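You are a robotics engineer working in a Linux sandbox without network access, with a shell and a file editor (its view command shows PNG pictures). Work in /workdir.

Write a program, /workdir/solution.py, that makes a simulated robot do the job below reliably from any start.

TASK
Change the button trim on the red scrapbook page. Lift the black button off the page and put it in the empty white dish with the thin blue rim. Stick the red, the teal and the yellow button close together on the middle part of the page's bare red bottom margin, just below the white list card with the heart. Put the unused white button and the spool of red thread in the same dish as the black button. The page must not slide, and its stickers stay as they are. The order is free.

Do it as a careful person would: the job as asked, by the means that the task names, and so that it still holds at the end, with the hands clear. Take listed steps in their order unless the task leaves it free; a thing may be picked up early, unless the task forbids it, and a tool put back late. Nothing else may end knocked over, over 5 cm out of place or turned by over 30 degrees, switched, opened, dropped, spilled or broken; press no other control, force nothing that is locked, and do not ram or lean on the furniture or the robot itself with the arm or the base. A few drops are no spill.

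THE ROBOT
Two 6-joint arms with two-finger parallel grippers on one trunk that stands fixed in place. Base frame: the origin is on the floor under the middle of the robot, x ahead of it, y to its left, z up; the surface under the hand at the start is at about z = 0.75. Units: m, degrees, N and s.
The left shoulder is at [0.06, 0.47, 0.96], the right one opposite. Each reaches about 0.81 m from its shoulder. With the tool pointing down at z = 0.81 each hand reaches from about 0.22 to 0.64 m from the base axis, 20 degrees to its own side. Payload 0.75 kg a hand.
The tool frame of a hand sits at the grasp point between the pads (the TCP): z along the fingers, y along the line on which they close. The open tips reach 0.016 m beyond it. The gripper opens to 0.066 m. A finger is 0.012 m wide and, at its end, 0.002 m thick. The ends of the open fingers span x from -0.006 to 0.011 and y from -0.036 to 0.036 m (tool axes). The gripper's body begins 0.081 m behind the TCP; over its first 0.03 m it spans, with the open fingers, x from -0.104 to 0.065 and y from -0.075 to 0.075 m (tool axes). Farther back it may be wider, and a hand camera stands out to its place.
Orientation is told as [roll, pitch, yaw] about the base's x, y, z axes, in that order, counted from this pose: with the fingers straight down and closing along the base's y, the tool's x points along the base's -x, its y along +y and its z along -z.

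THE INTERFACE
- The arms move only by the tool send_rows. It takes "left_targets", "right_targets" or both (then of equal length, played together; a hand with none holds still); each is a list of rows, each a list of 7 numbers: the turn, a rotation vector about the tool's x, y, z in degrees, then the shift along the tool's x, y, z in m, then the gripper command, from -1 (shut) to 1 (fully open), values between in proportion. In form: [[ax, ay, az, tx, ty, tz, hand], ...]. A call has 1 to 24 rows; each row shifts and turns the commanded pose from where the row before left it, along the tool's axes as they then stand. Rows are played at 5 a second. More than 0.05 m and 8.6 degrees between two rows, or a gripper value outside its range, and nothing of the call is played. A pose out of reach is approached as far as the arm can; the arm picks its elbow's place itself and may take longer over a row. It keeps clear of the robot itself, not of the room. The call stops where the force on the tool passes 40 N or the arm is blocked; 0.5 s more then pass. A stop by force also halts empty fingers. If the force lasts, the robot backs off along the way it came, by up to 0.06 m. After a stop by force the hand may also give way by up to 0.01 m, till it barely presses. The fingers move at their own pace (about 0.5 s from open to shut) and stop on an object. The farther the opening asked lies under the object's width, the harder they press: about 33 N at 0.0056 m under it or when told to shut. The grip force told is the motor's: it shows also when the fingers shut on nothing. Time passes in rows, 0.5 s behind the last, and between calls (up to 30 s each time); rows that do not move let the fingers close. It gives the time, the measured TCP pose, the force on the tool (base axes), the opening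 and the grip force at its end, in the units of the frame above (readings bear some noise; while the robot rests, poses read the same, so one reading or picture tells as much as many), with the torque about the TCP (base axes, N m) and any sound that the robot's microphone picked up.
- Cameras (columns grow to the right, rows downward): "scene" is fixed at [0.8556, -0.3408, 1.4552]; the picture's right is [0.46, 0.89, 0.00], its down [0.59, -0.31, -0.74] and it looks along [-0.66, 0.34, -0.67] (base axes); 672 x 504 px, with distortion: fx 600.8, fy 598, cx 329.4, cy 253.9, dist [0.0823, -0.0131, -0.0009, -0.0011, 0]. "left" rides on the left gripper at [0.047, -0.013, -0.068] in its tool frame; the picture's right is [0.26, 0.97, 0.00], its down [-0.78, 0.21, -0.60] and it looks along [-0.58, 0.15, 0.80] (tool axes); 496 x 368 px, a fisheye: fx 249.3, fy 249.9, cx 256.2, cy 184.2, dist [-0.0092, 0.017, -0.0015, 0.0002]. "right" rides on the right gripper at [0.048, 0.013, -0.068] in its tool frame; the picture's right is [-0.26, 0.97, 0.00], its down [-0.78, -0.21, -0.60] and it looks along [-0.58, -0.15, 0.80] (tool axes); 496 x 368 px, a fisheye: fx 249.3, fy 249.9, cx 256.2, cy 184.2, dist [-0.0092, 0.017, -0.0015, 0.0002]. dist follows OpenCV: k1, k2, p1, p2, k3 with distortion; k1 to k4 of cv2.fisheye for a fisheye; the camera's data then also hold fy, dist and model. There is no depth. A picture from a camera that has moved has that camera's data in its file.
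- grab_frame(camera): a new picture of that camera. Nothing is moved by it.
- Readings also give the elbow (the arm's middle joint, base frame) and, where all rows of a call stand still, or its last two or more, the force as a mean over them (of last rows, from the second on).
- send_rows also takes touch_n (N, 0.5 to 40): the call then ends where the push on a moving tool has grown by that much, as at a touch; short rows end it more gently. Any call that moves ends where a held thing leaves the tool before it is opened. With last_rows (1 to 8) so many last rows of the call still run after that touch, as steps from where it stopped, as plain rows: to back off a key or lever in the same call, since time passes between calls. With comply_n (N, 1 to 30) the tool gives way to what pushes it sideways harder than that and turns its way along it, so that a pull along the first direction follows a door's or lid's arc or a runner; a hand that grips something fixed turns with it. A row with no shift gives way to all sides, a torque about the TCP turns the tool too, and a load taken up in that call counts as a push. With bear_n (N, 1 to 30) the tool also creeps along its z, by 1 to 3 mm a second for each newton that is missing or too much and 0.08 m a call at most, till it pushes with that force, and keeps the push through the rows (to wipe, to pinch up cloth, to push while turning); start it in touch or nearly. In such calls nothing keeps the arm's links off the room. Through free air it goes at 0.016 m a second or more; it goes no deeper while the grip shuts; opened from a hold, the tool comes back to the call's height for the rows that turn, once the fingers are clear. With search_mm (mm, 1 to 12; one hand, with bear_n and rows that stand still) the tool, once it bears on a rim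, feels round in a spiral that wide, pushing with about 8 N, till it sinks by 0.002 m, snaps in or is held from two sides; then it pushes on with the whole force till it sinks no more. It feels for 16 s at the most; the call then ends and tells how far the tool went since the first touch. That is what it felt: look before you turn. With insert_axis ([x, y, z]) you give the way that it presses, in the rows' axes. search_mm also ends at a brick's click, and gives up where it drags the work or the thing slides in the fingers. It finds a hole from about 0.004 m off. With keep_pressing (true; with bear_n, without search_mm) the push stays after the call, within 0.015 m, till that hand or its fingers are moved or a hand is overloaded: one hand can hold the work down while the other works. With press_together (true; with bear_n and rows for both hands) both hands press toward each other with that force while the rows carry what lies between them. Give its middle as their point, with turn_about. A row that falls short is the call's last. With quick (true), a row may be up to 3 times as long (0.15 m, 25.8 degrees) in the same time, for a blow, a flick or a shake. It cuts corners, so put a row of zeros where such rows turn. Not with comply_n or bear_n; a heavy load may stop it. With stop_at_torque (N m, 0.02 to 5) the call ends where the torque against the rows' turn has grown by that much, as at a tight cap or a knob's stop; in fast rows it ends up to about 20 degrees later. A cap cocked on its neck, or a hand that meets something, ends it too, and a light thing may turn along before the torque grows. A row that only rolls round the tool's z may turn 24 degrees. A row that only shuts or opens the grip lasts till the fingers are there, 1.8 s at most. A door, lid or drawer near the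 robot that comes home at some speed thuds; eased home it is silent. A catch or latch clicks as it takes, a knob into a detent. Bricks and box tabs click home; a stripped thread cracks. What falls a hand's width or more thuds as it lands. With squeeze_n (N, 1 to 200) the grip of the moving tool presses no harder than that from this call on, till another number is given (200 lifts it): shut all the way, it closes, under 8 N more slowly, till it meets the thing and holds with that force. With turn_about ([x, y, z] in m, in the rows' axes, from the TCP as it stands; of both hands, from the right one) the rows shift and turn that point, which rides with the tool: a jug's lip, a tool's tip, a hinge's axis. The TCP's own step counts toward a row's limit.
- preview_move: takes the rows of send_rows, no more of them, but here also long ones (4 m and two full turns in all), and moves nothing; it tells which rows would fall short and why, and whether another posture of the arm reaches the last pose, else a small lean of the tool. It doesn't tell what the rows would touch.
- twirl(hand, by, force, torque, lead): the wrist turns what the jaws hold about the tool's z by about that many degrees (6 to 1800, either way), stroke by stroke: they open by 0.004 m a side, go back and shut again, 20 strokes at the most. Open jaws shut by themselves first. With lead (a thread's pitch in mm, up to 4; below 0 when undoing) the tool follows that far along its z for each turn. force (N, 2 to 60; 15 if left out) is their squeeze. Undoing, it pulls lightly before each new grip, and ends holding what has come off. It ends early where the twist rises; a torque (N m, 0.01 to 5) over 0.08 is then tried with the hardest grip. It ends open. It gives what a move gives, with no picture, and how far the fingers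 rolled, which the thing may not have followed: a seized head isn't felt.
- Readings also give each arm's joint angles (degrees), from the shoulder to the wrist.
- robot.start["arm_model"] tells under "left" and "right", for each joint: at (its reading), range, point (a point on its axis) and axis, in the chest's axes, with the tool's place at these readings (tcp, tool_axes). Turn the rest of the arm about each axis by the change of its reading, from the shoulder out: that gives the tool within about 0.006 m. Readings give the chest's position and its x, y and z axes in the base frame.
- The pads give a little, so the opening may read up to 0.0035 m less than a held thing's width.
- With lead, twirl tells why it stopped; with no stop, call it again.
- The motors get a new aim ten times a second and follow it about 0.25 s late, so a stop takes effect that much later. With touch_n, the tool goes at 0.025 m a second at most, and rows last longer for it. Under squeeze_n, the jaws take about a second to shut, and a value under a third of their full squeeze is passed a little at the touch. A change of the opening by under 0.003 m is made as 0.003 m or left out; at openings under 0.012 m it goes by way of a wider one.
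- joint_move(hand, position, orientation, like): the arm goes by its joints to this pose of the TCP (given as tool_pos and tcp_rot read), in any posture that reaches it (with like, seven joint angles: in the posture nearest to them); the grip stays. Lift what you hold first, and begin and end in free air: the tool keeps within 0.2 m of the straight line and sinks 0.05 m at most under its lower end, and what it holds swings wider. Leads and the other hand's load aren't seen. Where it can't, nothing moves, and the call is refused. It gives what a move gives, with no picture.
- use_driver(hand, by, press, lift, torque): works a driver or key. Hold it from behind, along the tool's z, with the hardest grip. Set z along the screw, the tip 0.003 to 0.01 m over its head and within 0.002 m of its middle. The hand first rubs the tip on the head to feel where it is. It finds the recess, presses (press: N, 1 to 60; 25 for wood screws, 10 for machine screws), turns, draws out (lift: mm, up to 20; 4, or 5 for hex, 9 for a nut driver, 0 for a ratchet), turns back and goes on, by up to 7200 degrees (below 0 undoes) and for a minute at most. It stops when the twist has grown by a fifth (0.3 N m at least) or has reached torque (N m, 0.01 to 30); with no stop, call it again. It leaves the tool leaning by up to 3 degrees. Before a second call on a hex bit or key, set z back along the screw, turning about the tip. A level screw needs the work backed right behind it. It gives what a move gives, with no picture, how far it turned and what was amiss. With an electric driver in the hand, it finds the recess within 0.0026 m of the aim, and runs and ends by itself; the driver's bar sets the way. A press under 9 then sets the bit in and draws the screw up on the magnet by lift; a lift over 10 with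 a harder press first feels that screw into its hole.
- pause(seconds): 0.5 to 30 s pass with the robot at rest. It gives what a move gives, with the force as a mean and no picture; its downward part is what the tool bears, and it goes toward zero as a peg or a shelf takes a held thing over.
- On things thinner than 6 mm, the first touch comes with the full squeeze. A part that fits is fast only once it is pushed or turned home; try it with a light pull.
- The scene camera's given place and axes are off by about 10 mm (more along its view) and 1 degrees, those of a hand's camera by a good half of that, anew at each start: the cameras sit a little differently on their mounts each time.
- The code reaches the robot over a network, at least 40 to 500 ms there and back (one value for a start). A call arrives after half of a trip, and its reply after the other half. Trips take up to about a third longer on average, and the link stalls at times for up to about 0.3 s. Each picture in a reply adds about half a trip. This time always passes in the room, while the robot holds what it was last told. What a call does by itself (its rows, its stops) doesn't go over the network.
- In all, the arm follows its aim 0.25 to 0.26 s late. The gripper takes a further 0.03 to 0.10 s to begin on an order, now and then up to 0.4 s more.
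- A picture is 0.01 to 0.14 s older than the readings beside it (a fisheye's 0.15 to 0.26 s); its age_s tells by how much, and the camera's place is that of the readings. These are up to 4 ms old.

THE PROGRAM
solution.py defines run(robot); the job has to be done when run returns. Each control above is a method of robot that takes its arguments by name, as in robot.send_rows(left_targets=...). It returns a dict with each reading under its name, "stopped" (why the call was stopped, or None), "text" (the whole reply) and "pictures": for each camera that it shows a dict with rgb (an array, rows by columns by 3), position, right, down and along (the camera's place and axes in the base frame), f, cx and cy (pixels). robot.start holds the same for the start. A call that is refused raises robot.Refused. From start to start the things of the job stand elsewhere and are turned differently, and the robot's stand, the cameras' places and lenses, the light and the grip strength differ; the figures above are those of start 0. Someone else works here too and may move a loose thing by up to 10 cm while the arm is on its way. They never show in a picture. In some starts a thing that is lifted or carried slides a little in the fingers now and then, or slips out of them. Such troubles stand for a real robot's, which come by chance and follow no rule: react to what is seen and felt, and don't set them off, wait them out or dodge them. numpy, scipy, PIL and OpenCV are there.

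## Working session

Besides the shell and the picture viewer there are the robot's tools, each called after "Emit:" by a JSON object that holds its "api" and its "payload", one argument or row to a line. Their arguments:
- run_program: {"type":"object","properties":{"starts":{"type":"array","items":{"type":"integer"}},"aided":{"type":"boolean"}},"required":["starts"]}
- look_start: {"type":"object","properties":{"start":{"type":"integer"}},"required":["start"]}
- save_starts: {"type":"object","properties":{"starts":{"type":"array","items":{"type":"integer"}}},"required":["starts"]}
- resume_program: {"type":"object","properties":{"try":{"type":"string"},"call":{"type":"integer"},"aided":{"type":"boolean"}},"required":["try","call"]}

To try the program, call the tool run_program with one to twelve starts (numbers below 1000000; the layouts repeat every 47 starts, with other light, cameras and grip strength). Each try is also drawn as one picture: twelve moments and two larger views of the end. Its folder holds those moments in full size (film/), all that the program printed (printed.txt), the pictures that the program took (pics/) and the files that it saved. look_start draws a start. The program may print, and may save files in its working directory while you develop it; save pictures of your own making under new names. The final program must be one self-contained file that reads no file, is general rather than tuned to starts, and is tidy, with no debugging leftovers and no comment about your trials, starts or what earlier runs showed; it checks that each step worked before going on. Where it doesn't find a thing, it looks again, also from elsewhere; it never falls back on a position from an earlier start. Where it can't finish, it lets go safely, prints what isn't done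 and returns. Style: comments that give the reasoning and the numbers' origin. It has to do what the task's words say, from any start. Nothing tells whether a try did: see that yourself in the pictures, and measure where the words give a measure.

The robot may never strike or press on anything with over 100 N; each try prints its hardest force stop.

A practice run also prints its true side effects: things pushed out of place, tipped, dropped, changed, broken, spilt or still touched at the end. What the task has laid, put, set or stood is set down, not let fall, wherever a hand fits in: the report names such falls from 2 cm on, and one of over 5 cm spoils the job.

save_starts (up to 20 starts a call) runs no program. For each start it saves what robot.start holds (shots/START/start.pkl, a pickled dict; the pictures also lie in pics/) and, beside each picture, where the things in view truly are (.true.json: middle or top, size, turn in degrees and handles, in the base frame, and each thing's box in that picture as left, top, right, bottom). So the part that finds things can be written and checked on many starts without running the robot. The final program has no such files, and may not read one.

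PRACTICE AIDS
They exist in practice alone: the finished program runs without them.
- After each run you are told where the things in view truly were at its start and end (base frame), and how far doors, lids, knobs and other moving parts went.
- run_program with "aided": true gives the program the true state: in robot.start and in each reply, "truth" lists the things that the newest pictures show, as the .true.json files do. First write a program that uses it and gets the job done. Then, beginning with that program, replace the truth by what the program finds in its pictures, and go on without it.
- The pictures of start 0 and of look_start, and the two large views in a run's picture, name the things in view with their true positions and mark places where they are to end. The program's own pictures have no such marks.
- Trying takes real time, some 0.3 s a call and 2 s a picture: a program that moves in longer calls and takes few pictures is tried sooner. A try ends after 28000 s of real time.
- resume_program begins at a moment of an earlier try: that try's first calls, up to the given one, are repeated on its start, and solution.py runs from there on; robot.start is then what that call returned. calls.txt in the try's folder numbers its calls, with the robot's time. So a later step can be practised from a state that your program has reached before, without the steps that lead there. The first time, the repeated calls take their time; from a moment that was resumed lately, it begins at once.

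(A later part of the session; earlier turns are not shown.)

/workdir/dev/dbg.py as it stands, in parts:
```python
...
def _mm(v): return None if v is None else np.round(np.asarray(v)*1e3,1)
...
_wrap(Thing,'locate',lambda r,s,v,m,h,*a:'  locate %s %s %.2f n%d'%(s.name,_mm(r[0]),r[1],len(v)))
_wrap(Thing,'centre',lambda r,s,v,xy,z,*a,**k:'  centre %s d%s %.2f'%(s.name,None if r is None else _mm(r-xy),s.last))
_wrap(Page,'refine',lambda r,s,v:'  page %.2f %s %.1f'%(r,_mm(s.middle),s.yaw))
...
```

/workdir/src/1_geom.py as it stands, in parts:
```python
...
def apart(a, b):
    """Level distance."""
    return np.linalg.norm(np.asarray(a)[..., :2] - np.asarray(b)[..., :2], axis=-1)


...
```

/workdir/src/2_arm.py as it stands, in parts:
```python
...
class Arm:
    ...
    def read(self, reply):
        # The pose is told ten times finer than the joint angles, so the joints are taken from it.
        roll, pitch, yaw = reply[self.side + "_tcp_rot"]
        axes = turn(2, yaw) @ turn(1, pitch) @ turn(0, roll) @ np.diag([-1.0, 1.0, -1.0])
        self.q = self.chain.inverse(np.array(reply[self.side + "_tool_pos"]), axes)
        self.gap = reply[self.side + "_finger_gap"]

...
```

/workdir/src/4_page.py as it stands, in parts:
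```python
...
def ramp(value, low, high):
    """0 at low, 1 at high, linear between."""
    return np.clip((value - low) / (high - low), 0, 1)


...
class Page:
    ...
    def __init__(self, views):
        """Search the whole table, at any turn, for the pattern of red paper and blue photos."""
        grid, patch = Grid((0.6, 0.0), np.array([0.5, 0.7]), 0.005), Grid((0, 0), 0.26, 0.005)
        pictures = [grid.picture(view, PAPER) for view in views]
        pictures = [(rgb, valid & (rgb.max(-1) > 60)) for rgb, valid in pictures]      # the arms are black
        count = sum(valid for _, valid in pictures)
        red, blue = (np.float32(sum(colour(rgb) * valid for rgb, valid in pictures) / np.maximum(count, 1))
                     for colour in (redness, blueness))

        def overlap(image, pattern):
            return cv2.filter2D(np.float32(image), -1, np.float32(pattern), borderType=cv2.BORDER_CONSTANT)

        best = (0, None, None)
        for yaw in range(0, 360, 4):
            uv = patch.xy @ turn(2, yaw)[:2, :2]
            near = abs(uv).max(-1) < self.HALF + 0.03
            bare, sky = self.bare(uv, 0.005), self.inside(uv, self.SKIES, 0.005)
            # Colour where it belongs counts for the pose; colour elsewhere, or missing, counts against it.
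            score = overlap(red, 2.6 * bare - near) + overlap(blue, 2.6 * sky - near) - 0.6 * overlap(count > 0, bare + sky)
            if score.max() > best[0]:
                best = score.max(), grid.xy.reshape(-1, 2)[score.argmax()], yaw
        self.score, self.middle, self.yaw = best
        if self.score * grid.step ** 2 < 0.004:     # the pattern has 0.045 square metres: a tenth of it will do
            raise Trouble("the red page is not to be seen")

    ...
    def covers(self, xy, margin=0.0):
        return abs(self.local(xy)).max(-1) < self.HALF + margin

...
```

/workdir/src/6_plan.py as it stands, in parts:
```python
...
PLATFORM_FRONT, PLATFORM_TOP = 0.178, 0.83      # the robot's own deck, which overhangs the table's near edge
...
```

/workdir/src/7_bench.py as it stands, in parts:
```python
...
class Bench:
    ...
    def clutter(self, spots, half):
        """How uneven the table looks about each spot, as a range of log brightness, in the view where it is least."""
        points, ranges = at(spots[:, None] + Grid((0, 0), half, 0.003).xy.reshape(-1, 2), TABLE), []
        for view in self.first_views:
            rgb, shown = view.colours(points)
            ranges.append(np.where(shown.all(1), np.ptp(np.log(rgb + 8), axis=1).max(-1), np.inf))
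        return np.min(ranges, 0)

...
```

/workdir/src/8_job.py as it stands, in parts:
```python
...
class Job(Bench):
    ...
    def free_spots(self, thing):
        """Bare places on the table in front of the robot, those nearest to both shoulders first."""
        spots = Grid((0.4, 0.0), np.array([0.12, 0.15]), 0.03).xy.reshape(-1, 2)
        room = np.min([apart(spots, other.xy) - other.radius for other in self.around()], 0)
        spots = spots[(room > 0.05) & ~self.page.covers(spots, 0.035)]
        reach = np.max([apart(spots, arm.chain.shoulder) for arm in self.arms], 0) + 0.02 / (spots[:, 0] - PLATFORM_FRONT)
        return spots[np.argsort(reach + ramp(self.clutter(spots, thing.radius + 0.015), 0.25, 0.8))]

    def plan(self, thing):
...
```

Emit:
{"api": "run_program", "payload": {
  "starts": [24,25,26,27,28,19,13,3]
}}

```text
start 24: the program ran to its end; ended at 470 s after 297 calls; force stops 0; side effects: none; picture: runs/028_start24/film.png
truly, at the start (base frame, m): self-adhesive button middle [0.571, 0.025, 0.754], turned -70.0 degrees; bead dish middle [0.284, -0.011, 0.762], turned -103.0 degrees; self-adhesive button middle [0.27, 0.259, 0.753], turned 146.0 degrees; page bottom margin top [0.518, 0.004, 0.75], turned -95.0 degrees; self-adhesive button middle [0.398, 0.189, 0.753], turned -6.0 degrees; self-adhesive button middle [0.352, -0.136, 0.753], turned 5.0 degrees; self-adhesive button middle [0.385, -0.337, 0.753], turned 148.0 degrees; thread spool middle [0.321, -0.259, 0.771], turned -123.0 degrees; film strip paper middle [0.543, 0.29, 0.75], its own corners [[0.516, 0.298, 0.75], [0.527, 0.266, 0.75], [0.57, 0.281, 0.75], [0.56, 0.313, 0.75]], 100% lying open; paper camera middle [0.543, 0.312, 0.752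], its own corners [[0.525, 0.334, 0.752], [0.514, 0.308, 0.752], [0.561, 0.289, 0.752], [0.572, 0.315, 0.753]], 100% lying open; black paper offcut middle [0.516, 0.336, 0.75], its own corners [[0.475, 0.342, 0.75], [0.508, 0.301, 0.75], [0.554, 0.325, 0.75], [0.526, 0.377, 0.75]], 100% lying open; short piece of twine middle [0.591, 0.037, 0.753]; round paper tag middle [0.577, 0.329, 0.753], its own corners [[0.558, 0.348, 0.752], [0.557, 0.308, 0.753], [0.597, 0.31, 0.754], [0.597, 0.351, 0.753]], 100% lying open; white tape roll middle [0.545, 0.368, 0.757], turned -90.0 degrees; paper ticket middle [0.545, 0.369, 0.752], its own corners [[0.526, 0.377, 0.752], [0.545, 0.347, 0.752], [0.564, 0.36, 0.753], [0.544, 0.39, 0.752]], 100% lying open; brown tape roll middle [0.637, 0.236, 0.753], turned -90.0 degrees
truly, at the end (base frame, m): self-adhesive button middle [0.302, 0.003, 0.76], turned -177.0 degrees; bead dish middle [0.284, -0.011, 0.762], turned -103.0 degrees; self-adhesive button middle [0.522, 0.035, 0.753], turned -175.0 degrees; page bottom margin top [0.517, 0.004, 0.75], turned -95.0 degrees; self-adhesive button middle [0.517, -0.023, 0.753], turned 26.0 degrees; self-adhesive button middle [0.521, 0.005, 0.753], turned 30.0 degrees; self-adhesive button middle [0.3, -0.024, 0.761], turned -172.0 degrees; thread spool middle [0.267, -0.003, 0.779], turned -96.0 degrees; black paper offcut middle [0.516, 0.336, 0.75], its own corners [[0.475, 0.342, 0.75], [0.508, 0.301, 0.75], [0.554, 0.325, 0.75], [0.526, 0.377, 0.75]], 100% lying open; starry paper card middle [0.538, 0.376, 0.751], its own corners [[0.517, 0.411, 0.751], [0.513, 0.336, 0.751], [0.56, 0.341, 0.752], [0.562, 0.416, 0.752]], 100% lying open; white tape roll middle [0.545, 0.368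, 0.757], turned -90.0 degrees; paper ticket middle [0.545, 0.369, 0.752], its own corners [[0.526, 0.377, 0.752], [0.545, 0.347, 0.752], [0.564, 0.36, 0.753], [0.544, 0.39, 0.752]], 100% lying open; paper camera middle [0.543, 0.312, 0.752], its own corners [[0.525, 0.334, 0.752], [0.514, 0.308, 0.752], [0.561, 0.289, 0.752], [0.572, 0.315, 0.753]], 100% lying open; sheet of clear wrapping film middle [0.567, 0.355, 0.751], its own corners [[0.518, 0.433, 0.75], [0.499, 0.294, 0.75], [0.616, 0.275, 0.752], [0.634, 0.42, 0.753]], 100% lying open; backing card middle [0.569, 0.352, 0.752], its own corners [[0.522, 0.423, 0.751], [0.508, 0.295, 0.751], [0.614, 0.28, 0.753], [0.631, 0.41, 0.754]], 100% lying open; film strip paper middle [0.543, 0.29, 0.75], its own corners [[0.516, 0.298, 0.75], [0.527, 0.266, 0.75], [0.57, 0.281, 0.75], [0.56, 0.313, 0.75]], 100% lying open
the yellow button does not show between the fingers
The job is done.

start 25: the program ran to its end; ended at 488 s after 293 calls; force stops 0; side effects: none; picture: runs/028_start25/film.png
truly, at the start (base frame, m): self-adhesive button middle [0.571, 0.025, 0.754], turned -70.0 degrees; bead dish middle [0.32, 0.035, 0.762], turned 0.0 degrees; self-adhesive button middle [0.337, 0.208, 0.753], turned 151.0 degrees; page bottom margin top [0.518, 0.004, 0.75], turned -95.0 degrees; self-adhesive button middle [0.375, 0.154, 0.753], turned -56.0 degrees; self-adhesive button middle [0.354, -0.13, 0.753], turned 65.0 degrees; self-adhesive button middle [0.352, -0.188, 0.753], turned 71.0 degrees; thread spool middle [0.285, -0.253, 0.771], turned 163.0 degrees; ticket booth sticker middle [0.633, -0.131, 0.756], turned -90.0 degrees; long piece of twine middle [0.628, -0.081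, 0.755]; scrapbook page middle [0.646, -0.02, 0.752], turned -95.0 degrees; heart sticker middle [0.603, 0.0, 0.752], turned -90.0 degrees; short piece of twine middle [0.591, 0.037, 0.753]
truly, at the end (base frame, m): self-adhesive button middle [0.339, 0.049, 0.76], turned -176.0 degrees; bead dish middle [0.32, 0.035, 0.762], turned 0.0 degrees; self-adhesive button middle [0.523, 0.037, 0.753], turned 171.0 degrees; page bottom margin top [0.517, 0.004, 0.75], turned -95.0 degrees; self-adhesive button middle [0.516, -0.021, 0.753], turned -18.0 degrees; self-adhesive button middle [0.517, 0.007, 0.753], turned 30.0 degrees; self-adhesive button middle [0.331, 0.018, 0.761], turned 80.0 degrees; thread spool middle [0.306, 0.046, 0.779], turned 161.0 degrees; card strip middle [0.53, -0.615, 0.75], turned -93.0 degrees
The job is done.

start 26: the program ran to its end; ended at 538 s after 332 calls; force stops 0; side effects: none; picture: runs/028_start26/film.png
truly, at the start (base frame, m): self-adhesive button middle [0.571, 0.025, 0.754], turned -70.0 degrees; bead dish middle [0.297, 0.03, 0.762], turned 150.0 degrees; self-adhesive button middle [0.226, 0.206, 0.753], turned 71.0 degrees; page bottom margin top [0.518, 0.004, 0.75], turned -95.0 degrees; self-adhesive button middle [0.412, 0.224, 0.753], turned -13.0 degrees; self-adhesive button middle [0.345, -0.079, 0.753], turned -13.0 degrees; self-adhesive button middle [0.403, -0.127, 0.753], turned 56.0 degrees; thread spool middle [0.265, -0.152, 0.771], turned 24.0 degrees; long piece of twine middle [0.628, -0.081, 0.755]; ticket booth sticker middle [0.633, -0.131, 0.756], turned -90.0 degrees; heart sticker middle [0.603, 0.0, 0.752], turned -90.0 degrees; short piece of twine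 middle [0.591, 0.037, 0.753]; film strip paper middle [0.543, 0.29, 0.75], its own corners [[0.516, 0.298, 0.75], [0.527, 0.266, 0.75], [0.57, 0.281, 0.75], [0.56, 0.313, 0.75]], 100% lying open; scrapbook page middle [0.646, -0.02, 0.752], turned -95.0 degrees; black paper offcut middle [0.516, 0.336, 0.75], its own corners [[0.475, 0.342, 0.75], [0.508, 0.301, 0.75], [0.554, 0.325, 0.75], [0.526, 0.377, 0.75]], 100% lying open; paper camera middle [0.543, 0.312, 0.752], its own corners [[0.525, 0.334, 0.752], [0.514, 0.308, 0.752], [0.561, 0.289, 0.752], [0.572, 0.315, 0.753]], 100% lying open
truly, at the end (base frame, m): self-adhesive button middle [0.315, 0.044, 0.76], turned -180.0 degrees; bead dish middle [0.297, 0.03, 0.762], turned 150.0 degrees; self-adhesive button middle [0.522, 0.036, 0.753], turned 121.0 degrees; page bottom margin top [0.518, 0.004, 0.75], turned -95.0 degrees; self-adhesive button middle [0.516, -0.023, 0.753], turned -2.0 degrees; self-adhesive button middle [0.523, 0.006, 0.753], turned 24.0 degrees; self-adhesive button middle [0.308, 0.013, 0.761], turned 75.0 degrees; thread spool middle [0.282, 0.043, 0.779], turned 25.0 degrees; black paper offcut middle [0.516, 0.336, 0.75], its own corners [[0.475, 0.342, 0.75], [0.508, 0.301, 0.75], [0.554, 0.325, 0.75], [0.526, 0.377, 0.75]], 100% lying open; sheet of clear wrapping film middle [0.567, 0.355, 0.751], its own corners [[0.518, 0.433, 0.75], [0.499, 0.294, 0.75], [0.616, 0.275, 0.752], [0.634, 0.42, 0.753]], 100% lying open; film strip paper middle [0.543, 0.29, 0.75], its own corners [[0.516, 0.298, 0.75], [0.527, 0.266, 0.75], [0.57, 0.281, 0.75], [0.56, 0.313, 0.75]], 100% lying open; backing card middle [0.569, 0.352, 0.752], its own corners [[0.522, 0.423, 0.751], [0.508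, 0.295, 0.751], [0.614, 0.28, 0.753], [0.631, 0.41, 0.754]], 100% lying open; card strip middle [0.53, -0.615, 0.75], turned -93.0 degrees
the teal button is not where it seemed to be
The job is done.

start 27: the program ran to its end; ended at 407 s after 254 calls; force stops 0; side effects: none; picture: runs/028_start27/film.png
truly, at the start (base frame, m): self-adhesive button middle [0.571, 0.125, 0.754], turned -70.0 degrees; bead dish middle [0.283, 0.111, 0.762], turned 148.0 degrees; self-adhesive button middle [0.32, 0.251, 0.753], turned -157.0 degrees; page bottom margin top [0.518, 0.104, 0.75], turned -95.0 degrees; self-adhesive button middle [0.385, 0.328, 0.753], turned -36.0 degrees; self-adhesive button middle [0.395, -0.031, 0.753], turned -55.0 degrees; self-adhesive button middle [0.387, -0.202, 0.753], turned -18.0 degrees; thread spool middle [0.248, -0.129, 0.771], turned -123.0 degrees; ticket booth sticker middle [0.633, -0.031, 0.756], turned -90.0 degrees; long piece of twine middle [0.628, 0.019, 0.755]; film strip paper middle [0.543, 0.39, 0.75], its own corners [[0.516, 0.398, 0.75], [0.527, 0.366, 0.75], [0.57, 0.381, 0.75], [0.56, 0.413, 0.75]], 100% lying open; paper camera middle [0.543, 0.412, 0.752], its own corners [[0.525, 0.434, 0.752], [0.514, 0.408, 0.752], [0.561, 0.389, 0.752], [0.572, 0.415, 0.753]], 100% lying open; short piece of twine middle [0.591, 0.137, 0.753]; black paper offcut middle [0.516, 0.436, 0.75], its own corners [[0.475, 0.442, 0.75], [0.508, 0.401, 0.75], [0.554, 0.425, 0.75], [0.526, 0.477, 0.75]], 100% lying open; scrapbook page middle [0.646, 0.08, 0.752], turned -95.0 degrees; paper clock face middle [0.545, 0.416, 0.751], its own corners [[0.531, 0.429, 0.751], [0.531, 0.401, 0.751],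 [0.56, 0.402, 0.752], [0.56, 0.431, 0.752]], 100% lying open
truly, at the end (base frame, m): self-adhesive button middle [0.3, 0.126, 0.76], turned 171.0 degrees; bead dish middle [0.283, 0.111, 0.762], turned 148.0 degrees; self-adhesive button middle [0.519, 0.135, 0.753], turned -132.0 degrees; page bottom margin top [0.518, 0.104, 0.75], turned -95.0 degrees; self-adhesive button middle [0.516, 0.075, 0.753], turned -33.0 degrees; self-adhesive button middle [0.52, 0.104, 0.753], turned -38.0 degrees; self-adhesive button middle [0.297, 0.098, 0.761], turned 7.0 degrees; thread spool middle [0.27, 0.121, 0.779], turned -130.0 degrees; paper word strip middle [0.51, 0.464, 0.751], its own corners [[0.508, 0.478, 0.751], [0.507, 0.45, 0.751], [0.512, 0.449, 0.751], [0.513, 0.478, 0.751]], 100% lying open; black paper offcut middle [0.516, 0.436, 0.75], its own corners [[0.475, 0.442, 0.75], [0.508, 0.401, 0.75], [0.554, 0.425, 0.75], [0.526, 0.477, 0.75]], 100% lying open; paper label middle [0.519, 0.458, 0.752], its own corners [[0.519, 0.472, 0.752], [0.514, 0.445, 0.752], [0.519, 0.443, 0.752], [0.524, 0.471, 0.752]], 100% lying open; small paper flag middle [0.524, 0.443, 0.752], its own corners [[0.52, 0.44, 0.752], [0.52, 0.439, 0.752], [0.528, 0.436, 0.752], [0.527, 0.457, 0.752]], 100% lying open; card strip middle [0.53, -0.515, 0.75], turned -93.0 degrees; paper camera middle [0.543, 0.412, 0.752], its own corners [[0.525, 0.434, 0.752], [0.514, 0.408, 0.752], [0.561, 0.389, 0.752], [0.572, 0.415, 0.753]], 100% lying open; white tape roll middle [0.545, 0.468, 0.757], turned -90.0 degrees; starry paper card middle [0.538, 0.476, 0.751], its own corners [[0.517, 0.511, 0.751], [0.513, 0.436, 0.751], [0.56, 0.441, 0.752], [0.562, 0.516, 0.752]], 100% lying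 open
the red button is not where it seemed to be
The job is done.

start 28: the program ran to its end; ended at 450 s after 266 calls; force stops 0; side effects: none; picture: runs/028_start28/film.png
truly, at the start (base frame, m): self-adhesive button middle [0.571, 0.025, 0.754], turned -70.0 degrees; bead dish middle [0.283, -0.015, 0.762], turned 8.0 degrees; self-adhesive button middle [0.292, 0.182, 0.753], turned 110.0 degrees; page bottom margin top [0.518, 0.004, 0.75], turned -95.0 degrees; self-adhesive button middle [0.422, 0.146, 0.753], turned 86.0 degrees; self-adhesive button middle [0.401, -0.116, 0.753], turned -169.0 degrees; self-adhesive button middle [0.43, -0.18, 0.753], turned 130.0 degrees; thread spool middle [0.325, -0.2, 0.771], turned -30.0 degrees; film strip paper middle [0.543, 0.29, 0.75], its own corners [[0.516, 0.298, 0.75], [0.527, 0.266, 0.75], [0.57, 0.281, 0.75], [0.56, 0.313, 0.75]], 100% lying open; short piece of twine middle [0.591, 0.037, 0.753]; black paper offcut middle [0.516, 0.336, 0.75], its own corners [[0.475, 0.342, 0.75], [0.508, 0.301, 0.75], [0.554, 0.325, 0.75], [0.526, 0.377, 0.75]], 100% lying open; paper camera middle [0.543, 0.312, 0.752], its own corners [[0.525, 0.334, 0.752], [0.514, 0.308, 0.752], [0.561, 0.289, 0.752], [0.572, 0.315, 0.753]], 100% lying open; heart sticker middle [0.603, 0.0, 0.752], turned -90.0 degrees; paper film frame middle [0.582, 0.306, 0.753], its own corners [[0.567, 0.311, 0.752], [0.571, 0.294, 0.752], [0.596, 0.301, 0.753], [0.592, 0.319, 0.753]], 100% lying open; seat ticket middle [0.542, 0.361, 0.752], its own corners [[0.53, 0.383, 0.752], [0.536, 0.336, 0.752], [0.552, 0.339, 0.752], [0.551, 0.386, 0.752]], 100% lying open; round paper tag middle [0.577, 0.329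, 0.753], its own corners [[0.558, 0.348, 0.752], [0.557, 0.308, 0.753], [0.597, 0.31, 0.754], [0.597, 0.351, 0.753]], 100% lying open
truly, at the end (base frame, m): self-adhesive button middle [0.3, 0.0, 0.76], turned -179.0 degrees; bead dish middle [0.283, -0.015, 0.762], turned 8.0 degrees; self-adhesive button middle [0.524, 0.035, 0.753], turned 138.0 degrees; page bottom margin top [0.519, 0.004, 0.75], turned -95.0 degrees; self-adhesive button middle [0.516, -0.024, 0.753], turned 112.0 degrees; self-adhesive button middle [0.52, 0.005, 0.753], turned 155.0 degrees; self-adhesive button middle [0.298, -0.027, 0.761], turned 166.0 degrees; thread spool middle [0.266, -0.007, 0.779], turned -14.0 degrees; film strip paper middle [0.543, 0.29, 0.75], its own corners [[0.516, 0.298, 0.75], [0.527, 0.266, 0.75], [0.57, 0.281, 0.75], [0.56, 0.313, 0.75]], 100% lying open; card strip middle [0.53, -0.615, 0.75], turned -93.0 degrees
The job is done.

start 19: the program ran to its end; ended at 562 s after 334 calls; force stops 0; side effects: none; picture: runs/028_start19/film.png
truly, at the start (base frame, m): self-adhesive button middle [0.634, -0.173, 0.754], turned -115.0 degrees; bead dish middle [0.57, -0.02, 0.762], turned 128.0 degrees; self-adhesive button middle [0.433, 0.139, 0.753], turned -32.0 degrees; page bottom margin top [0.581, -0.151, 0.75], turned -140.0 degrees; self-adhesive button middle [0.627, 0.063, 0.753], turned -35.0 degrees; self-adhesive button middle [0.396, -0.103, 0.753], turned -135.0 degrees; self-adhesive button middle [0.434, -0.168, 0.753], turned 47.0 degrees; thread spool middle [0.274, -0.017, 0.771], turned -98.0 degrees; ticket booth sticker middle [0.567, -0.328, 0.756], turned -135.0 degrees; long piece of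 twine middle [0.6, -0.289, 0.755]; scrapbook page middle [0.655, -0.259, 0.752], turned -140.0 degrees; heart sticker middle [0.638, -0.214, 0.752], turned -135.0 degrees; short piece of twine middle [0.656, -0.18, 0.753]
truly, at the end (base frame, m): self-adhesive button middle [0.59, -0.007, 0.76], turned -62.0 degrees; bead dish middle [0.572, -0.022, 0.762], turned 128.0 degrees; self-adhesive button middle [0.608, -0.131, 0.753], turned -74.0 degrees; page bottom margin top [0.582, -0.15, 0.75], turned -140.0 degrees; self-adhesive button middle [0.563, -0.167, 0.753], turned -136.0 degrees; self-adhesive button middle [0.587, -0.151, 0.753], turned -166.0 degrees; self-adhesive button middle [0.587, -0.037, 0.762], turned 14.0 degrees; thread spool middle [0.564, -0.01, 0.779], turned -156.0 degrees; card middle [0.446, -0.559, 0.75], turned -131.0 degrees; card middle [0.357, -0.64, 0.75], turned -140.0 degrees; card strip middle [0.152, -0.597, 0.75], turned -138.0 degrees; card strip middle [0.255, -0.7, 0.75], turned -133.0 degrees; ticket booth sticker middle [0.568, -0.327, 0.756], turned -135.0 degrees; press crank middle [0.365, -0.782, 0.868], turned to 0.0 degrees (shut 0.0, open 360.0); punch lever middle [0.145, -0.739, 0.808], turned to -14.0 degrees (shut -14.0, open 0.0); punch ram middle [0.142, -0.735, 0.788], slid to 0.0122 (shut -0.001, open 0.014)
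truly, parts that move: press crank turns from 0 (shut) to 360 (open) degrees: 0 at the start, 0 to 0 on the way, 0 at the end; punch lever turns from -14 (shut) to 0 (open) degrees: -14 at the start, -14 to -14 on the way, -14 at the end; punch ram slides from -1 (shut) to 14 (open) mm: 12.2 at the start, 12.2 to 12.2 on the way, 12.2 at the end
The job is done.

start 13: the program ran to its end; ended at 549 s after 287 calls; force stops 0; side effects: none; picture: runs/028_start13/film.png
truly, at the start (base frame, m): self-adhesive button middle [0.571, 0.075, 0.754], turned -70.0 degrees; bead dish middle [0.269, 0.061, 0.762], turned 22.0 degrees; self-adhesive button middle [0.216, 0.173, 0.753], turned 86.0 degrees; page bottom margin top [0.518, 0.054, 0.75], turned -95.0 degrees; self-adhesive button middle [0.381, 0.137, 0.753], turned 106.0 degrees; self-adhesive button middle [0.394, -0.068, 0.753], turned -149.0 degrees; self-adhesive button middle [0.422, -0.192, 0.753], turned -87.0 degrees; thread spool middle [0.21, -0.134, 0.771], turned 163.0 degrees; short piece of twine middle [0.591, 0.087, 0.753]; ticket booth sticker middle [0.633, -0.081, 0.756], turned -90.0 degrees; film strip paper middle [0.543, 0.34, 0.75], its own corners [[0.516, 0.348, 0.75], [0.527, 0.316, 0.75], [0.57, 0.331, 0.75], [0.56, 0.363, 0.75]], 100% lying open; heart sticker middle [0.603, 0.05, 0.752], turned -90.0 degrees; long piece of twine middle [0.628, -0.031, 0.755]; paper camera middle [0.543, 0.362, 0.752], its own corners [[0.525, 0.384, 0.752], [0.514, 0.358, 0.752], [0.561, 0.339, 0.752], [0.572, 0.365, 0.753]], 100% lying open; black paper offcut middle [0.516, 0.386, 0.75], its own corners [[0.475, 0.392, 0.75], [0.508, 0.351, 0.75], [0.554, 0.375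, 0.75], [0.526, 0.427, 0.75]], 100% lying open; scrapbook page middle [0.646, 0.03, 0.752], turned -95.0 degrees
truly, at the end (base frame, m): self-adhesive button middle [0.287, 0.075, 0.76], turned -178.0 degrees; bead dish middle [0.269, 0.061, 0.762], turned 22.0 degrees; self-adhesive button middle [0.526, 0.085, 0.753], turned 134.0 degrees; page bottom margin top [0.518, 0.054, 0.75], turned -95.0 degrees; self-adhesive button middle [0.514, 0.026, 0.753], turned 131.0 degrees; self-adhesive button middle [0.52, 0.056, 0.753], turned -141.0 degrees; self-adhesive button middle [0.28, 0.045, 0.761], turned -65.0 degrees; thread spool middle [0.257, 0.069, 0.779], turned 102.0 degrees; white tape roll middle [0.545, 0.418, 0.757], turned -90.0 degrees; film strip paper middle [0.543, 0.34, 0.75], its own corners [[0.516, 0.348, 0.75], [0.527, 0.316, 0.75], [0.57, 0.331, 0.75], [0.56, 0.363, 0.75]], 100% lying open; card strip middle [0.53, -0.565, 0.75], turned -93.0 degrees
The job is done.

start 3: the program ran to its end; ended at 559 s after 331 calls; force stops 0; side effects: none; picture: runs/028_start3/film.png
truly, at the start (base frame, m): self-adhesive button middle [0.621, 0.075, 0.754], turned -70.0 degrees; bead dish middle [0.378, 0.162, 0.762], turned -70.0 degrees; self-adhesive button middle [0.266, 0.163, 0.753], turned 87.0 degrees; page bottom margin top [0.568, 0.054, 0.75], turned -95.0 degrees; self-adhesive button middle [0.478, 0.27, 0.753], turned -72.0 degrees; self-adhesive button middle [0.429, 0.041, 0.753], turned 171.0 degrees; self-adhesive button middle [0.402, -0.162, 0.753], turned -72.0 degrees; thread spool middle [0.321, -0.178, 0.771], turned -132.0 degrees; film strip paper middle [0.593, 0.339, 0.75], its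 own corners [[0.566, 0.348, 0.75], [0.577, 0.316, 0.75], [0.62, 0.331, 0.75], [0.61, 0.363, 0.75]], 100% lying open; black paper offcut middle [0.566, 0.386, 0.75], its own corners [[0.525, 0.392, 0.75], [0.558, 0.351, 0.75], [0.604, 0.375, 0.75], [0.576, 0.427, 0.75]], 100% lying open; paper camera middle [0.593, 0.362, 0.752], its own corners [[0.575, 0.384, 0.752], [0.564, 0.358, 0.752], [0.611, 0.339, 0.752], [0.622, 0.365, 0.753]], 100% lying open; short piece of twine middle [0.641, 0.087, 0.753]; paper pennant middle [0.596, 0.367, 0.752], its own corners [[0.583, 0.367, 0.752], [0.583, 0.365, 0.752], [0.614, 0.355, 0.753], [0.604, 0.381, 0.752]], 100% lying open; small paper flag middle [0.574, 0.393, 0.752], its own corners [[0.57, 0.39, 0.752], [0.57, 0.389, 0.752], [0.578, 0.386, 0.752], [0.577, 0.407, 0.752]], 100% lying open; paper word strip middle [0.56, 0.414, 0.751], its own corners [[0.558, 0.428, 0.751], [0.557, 0.4, 0.751], [0.562, 0.399, 0.751], [0.563, 0.428, 0.751]], 100% lying open; paper label middle [0.569, 0.408, 0.752], its own corners [[0.569, 0.422, 0.752], [0.564, 0.395, 0.752], [0.569, 0.393, 0.752], [0.574, 0.421, 0.752]], 100% lying open
truly, at the end (base frame, m): self-adhesive button middle [0.398, 0.175, 0.76], turned -179.0 degrees; bead dish middle [0.379, 0.162, 0.762], turned -70.0 degrees; self-adhesive button middle [0.571, 0.085, 0.753], turned 127.0 degrees; page bottom margin top [0.568, 0.055, 0.75], turned -95.0 degrees; self-adhesive button middle [0.566, 0.026, 0.753], turned -51.0 degrees; self-adhesive button middle [0.571, 0.056, 0.753], turned -144.0 degrees; self-adhesive button middle [0.396, 0.149, 0.763], turned -73.0 degrees; thread spool middle [0.367, 0.167, 0.779], turned -153.0 degrees; paper word strip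 middle [0.56, 0.414, 0.751], its own corners [[0.558, 0.428, 0.751], [0.557, 0.4, 0.751], [0.562, 0.399, 0.751], [0.563, 0.428, 0.751]], 100% lying open; black paper offcut middle [0.566, 0.386, 0.75], its own corners [[0.525, 0.392, 0.75], [0.558, 0.351, 0.75], [0.604, 0.375, 0.75], [0.576, 0.427, 0.75]], 100% lying open; paper label middle [0.569, 0.408, 0.752], its own corners [[0.569, 0.422, 0.752], [0.564, 0.395, 0.752], [0.569, 0.393, 0.752], [0.574, 0.421, 0.752]], 100% lying open; small paper flag middle [0.574, 0.393, 0.752], its own corners [[0.57, 0.39, 0.752], [0.57, 0.389, 0.752], [0.578, 0.386, 0.752], [0.577, 0.407, 0.752]], 100% lying open; starry paper card middle [0.588, 0.426, 0.751], its own corners [[0.567, 0.461, 0.751], [0.563, 0.386, 0.751], [0.61, 0.391, 0.752], [0.612, 0.466, 0.752]], 100% lying open; white tape roll middle [0.595, 0.418, 0.757], turned -90.0 degrees; seat ticket middle [0.592, 0.411, 0.752], its own corners [[0.58, 0.433, 0.752], [0.586, 0.386, 0.752], [0.602, 0.389, 0.752], [0.601, 0.436, 0.752]], 100% lying open; paper ticket middle [0.595, 0.419, 0.752], its own corners [[0.576, 0.427, 0.752], [0.596, 0.397, 0.752], [0.614, 0.41, 0.753], [0.594, 0.44, 0.752]], 100% lying open
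the yellow button is not where it seemed to be
The job is done.
```

```bash
cd /workdir; python3 - <<'E'
import re
def edit(p,*pairs):
    s=open(p).read()
    for a,b in pairs:
        assert s.count(a)==1,(p,a,s.count(a)); s=s.replace(a,b)
    open(p,'w').write(s)
s=open('src/5_things.py').read(); s=re.sub(r' *self\.last = score\.max\(\)  #DEV\n','',s); open('src/5_things.py','w').write(s)
edit('src/4_page.py',("self.score, self.middle, self.yaw = best\n        if self.score * grid","score, self.middle, self.yaw = best\n        if score * grid"))
edit('src/8_job.py',('''        spots = spots[(room > 0.05) & ~self.page.covers(spots, 0.035)]
        reach = np.max([apart(spots, arm.chain.shoulder) for arm in self.arms], 0) + 0.02 / (spots[:, 0] - PLATFORM_FRONT)
        return spots[np.argsort(reach + ramp(self.clutter(spots, thing.radius + 0.015), 0.25, 0.8))]
''','''        free = (room > 0.05) & ~self.page.covers(spots, 0.035)
        cost = np.max([apart(spots, arm.chain.shoulder) for arm in self.arms], 0) + 0.02 / (spots[:, 0] - PLATFORM_FRONT)
        cost += ramp(self.clutter(spots, thing.radius + 0.015), 0.25, 0.8)
        return spots[free][np.argsort(cost[free])]
'''))
edit('dev/dbg.py',("'  centre %s d%s %.2f'%(s.name,None if r is None else _mm(r-xy),s.last)","'  centre %s d%s'%(s.name,None if r is None else _mm(r-xy))"))
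E
grep -n "DEV" src/*.py; awk 'length>120 {print FILENAME":"FNR": "length}' src/*.py | wc -l; awk 'length>120 {print FILENAME":"FNR":"$0}' src/*.py; grep -h "PRINT the black" runs/0[12]*/out.txt | cut -c12- | sort | uniq -c
```

```text
25
src/2_arm.py:72:            return np.r_[Rotation.from_matrix(axes.T @ next_axes).as_rotvec(degrees=True), (next_position - position) @ axes]
src/2_arm.py:77:                sizes = np.linalg.norm(np.reshape([row(*pair) for pair in zip(stations, stations[1:])], (-1, 2, 3)), axis=2)
src/4_page.py:52:            score = overlap(red, 2.6 * bare - near) + overlap(blue, 2.6 * sky - near) - 0.6 * overlap(count > 0, bare + sky)
src/4_page.py:91:            valid = ndimage.binary_erosion(valid, iterations=2) & self.covers(grid.xy, 0.02) & (self.local(grid.xy)[..., 1] < -0.09)
src/5_things.py:31:        along, across = (self.red * tint[0] + self.blue * tint[1]) / strength, (self.red * tint[1] - self.blue * tint[0]) / strength
src/5_things.py:107:        odd = np.float32(valid * ramp(abs(np.log((rgb + 8) / (smooth + 8.0))).mean(-1), self.HOLE_CONTRAST / 5, self.HOLE_CONTRAST))
src/5_things.py:141:        plain = share(flat.around(colour, 0.0078) * flat.around(colour, 0.75 * self.radius) * ramp(abs(face - share(face)), 0.3, 0.15))
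src/5_things.py:162:        pale = flat.around(flat.tinted((0, 0)), ring) * ramp(light, -1.5, -1.1) * ramp(abs(light - share(light)), 0.3, 0.15)
src/5_things.py:169:            grid, distance = Grid(xy, self.radius + 0.007, 0.0004), apart(Grid((0, 0), 0.014, 0.0004).xy, (0, 0)) / self.radius
src/5_things.py:171:            score = cv2.filter2D(np.log(grid.picture(view, z)[0].min(-1) + 8), -1, ring / ring.sum() - core / core.sum())
src/5_things.py:178:        rgb, shown = view.colours(at(middle + np.multiply.outer((0.005, 0.77 * self.radius), unit(np.arange(0, 360, 15))), z))
src/5_things.py:215:        plain = share(flat.around(flat.tinted((0, 0)) * ramp(flat.light, -1.5, -1.1), 0.009) * ramp(abs(face - share(face)), 0.3, 0.15))
src/5_things.py:266:        inside, farther_in = flat.around(flat.light, self.radius - 0.0055, 36), flat.around(flat.light, self.radius - 0.0105, 36)
src/5_things.py:267:        rim = ramp(inside - flat.around(flat.darkest(), self.radius - 0.001, 36), 0.04, 0.14) * ramp(abs(inside - farther_in), 0.2, 0.1)
src/6_plan.py:16:    half = np.vstack([np.linspace(a, b, 7) + (0, opening / 2, 0) for a, b in finger] + [np.linspace(a, b, 5) for a, b in body])
src/6_plan.py:25:        ground = np.where(distance < thing.radius + margin, np.maximum(ground, thing.surface(distance + margin)), ground)
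src/6_plan.py:52:            cost += sum(price for margin, price in ((0.015, 1), (0.008, 3), (0.003, 30)) if headroom(placed, things, margin) < margin / 3)
src/6_plan.py:60:    The way bows out to the left by bow. The three wrist joints turn evenly, which keeps them off their ends; the other three carry the tips.
src/6_plan.py:77:    line[:, 2] = (line[:, 2] - np.maximum(apart(line[:, None], line) - 0.025, 0)).max(1)     # climb early, at 45 degrees
src/7_bench.py:198:                    views = views[-2:] + [self.look_from(arm, np.array([x, y * arm.outward]), 0.06, 0.0, TABLE + 0.13, 40, 34)]
src/8_job.py:70:        return min((sum(self.stance(arm, thing, xy, tilt).cost + ((tilt - 31) / 6) ** 2 for xy in (start, end)), tilt) for tilt in TILTS)
src/8_job.py:77:        cost = np.max([apart(spots, arm.chain.shoulder) for arm in self.arms], 0) + 0.02 / (spots[:, 0] - PLATFORM_FRONT)
src/8_job.py:219:            stance = best_stance(arm, at(spot, TABLE + 0.007), 2 * thing.radius + 0.012, self.around(thing), rolled, lambda heading: 0)
src/8_job.py:239:        _, tilt, arm = min(((*self.leg(arm, thing, thing.xy, thing.xy), arm) for arm in self.arms), key=lambda option: option[0])
src/8_job.py:296:            covered = self.spool.fallen and self.in_dish(self.spool.xy) and isinstance(thing, Button) and self.in_dish(thing.xy)
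      3 PRINT the black button is not held: the fingers are 0 mm apart
      1 PRINT the black button is not where it seemed to be
```

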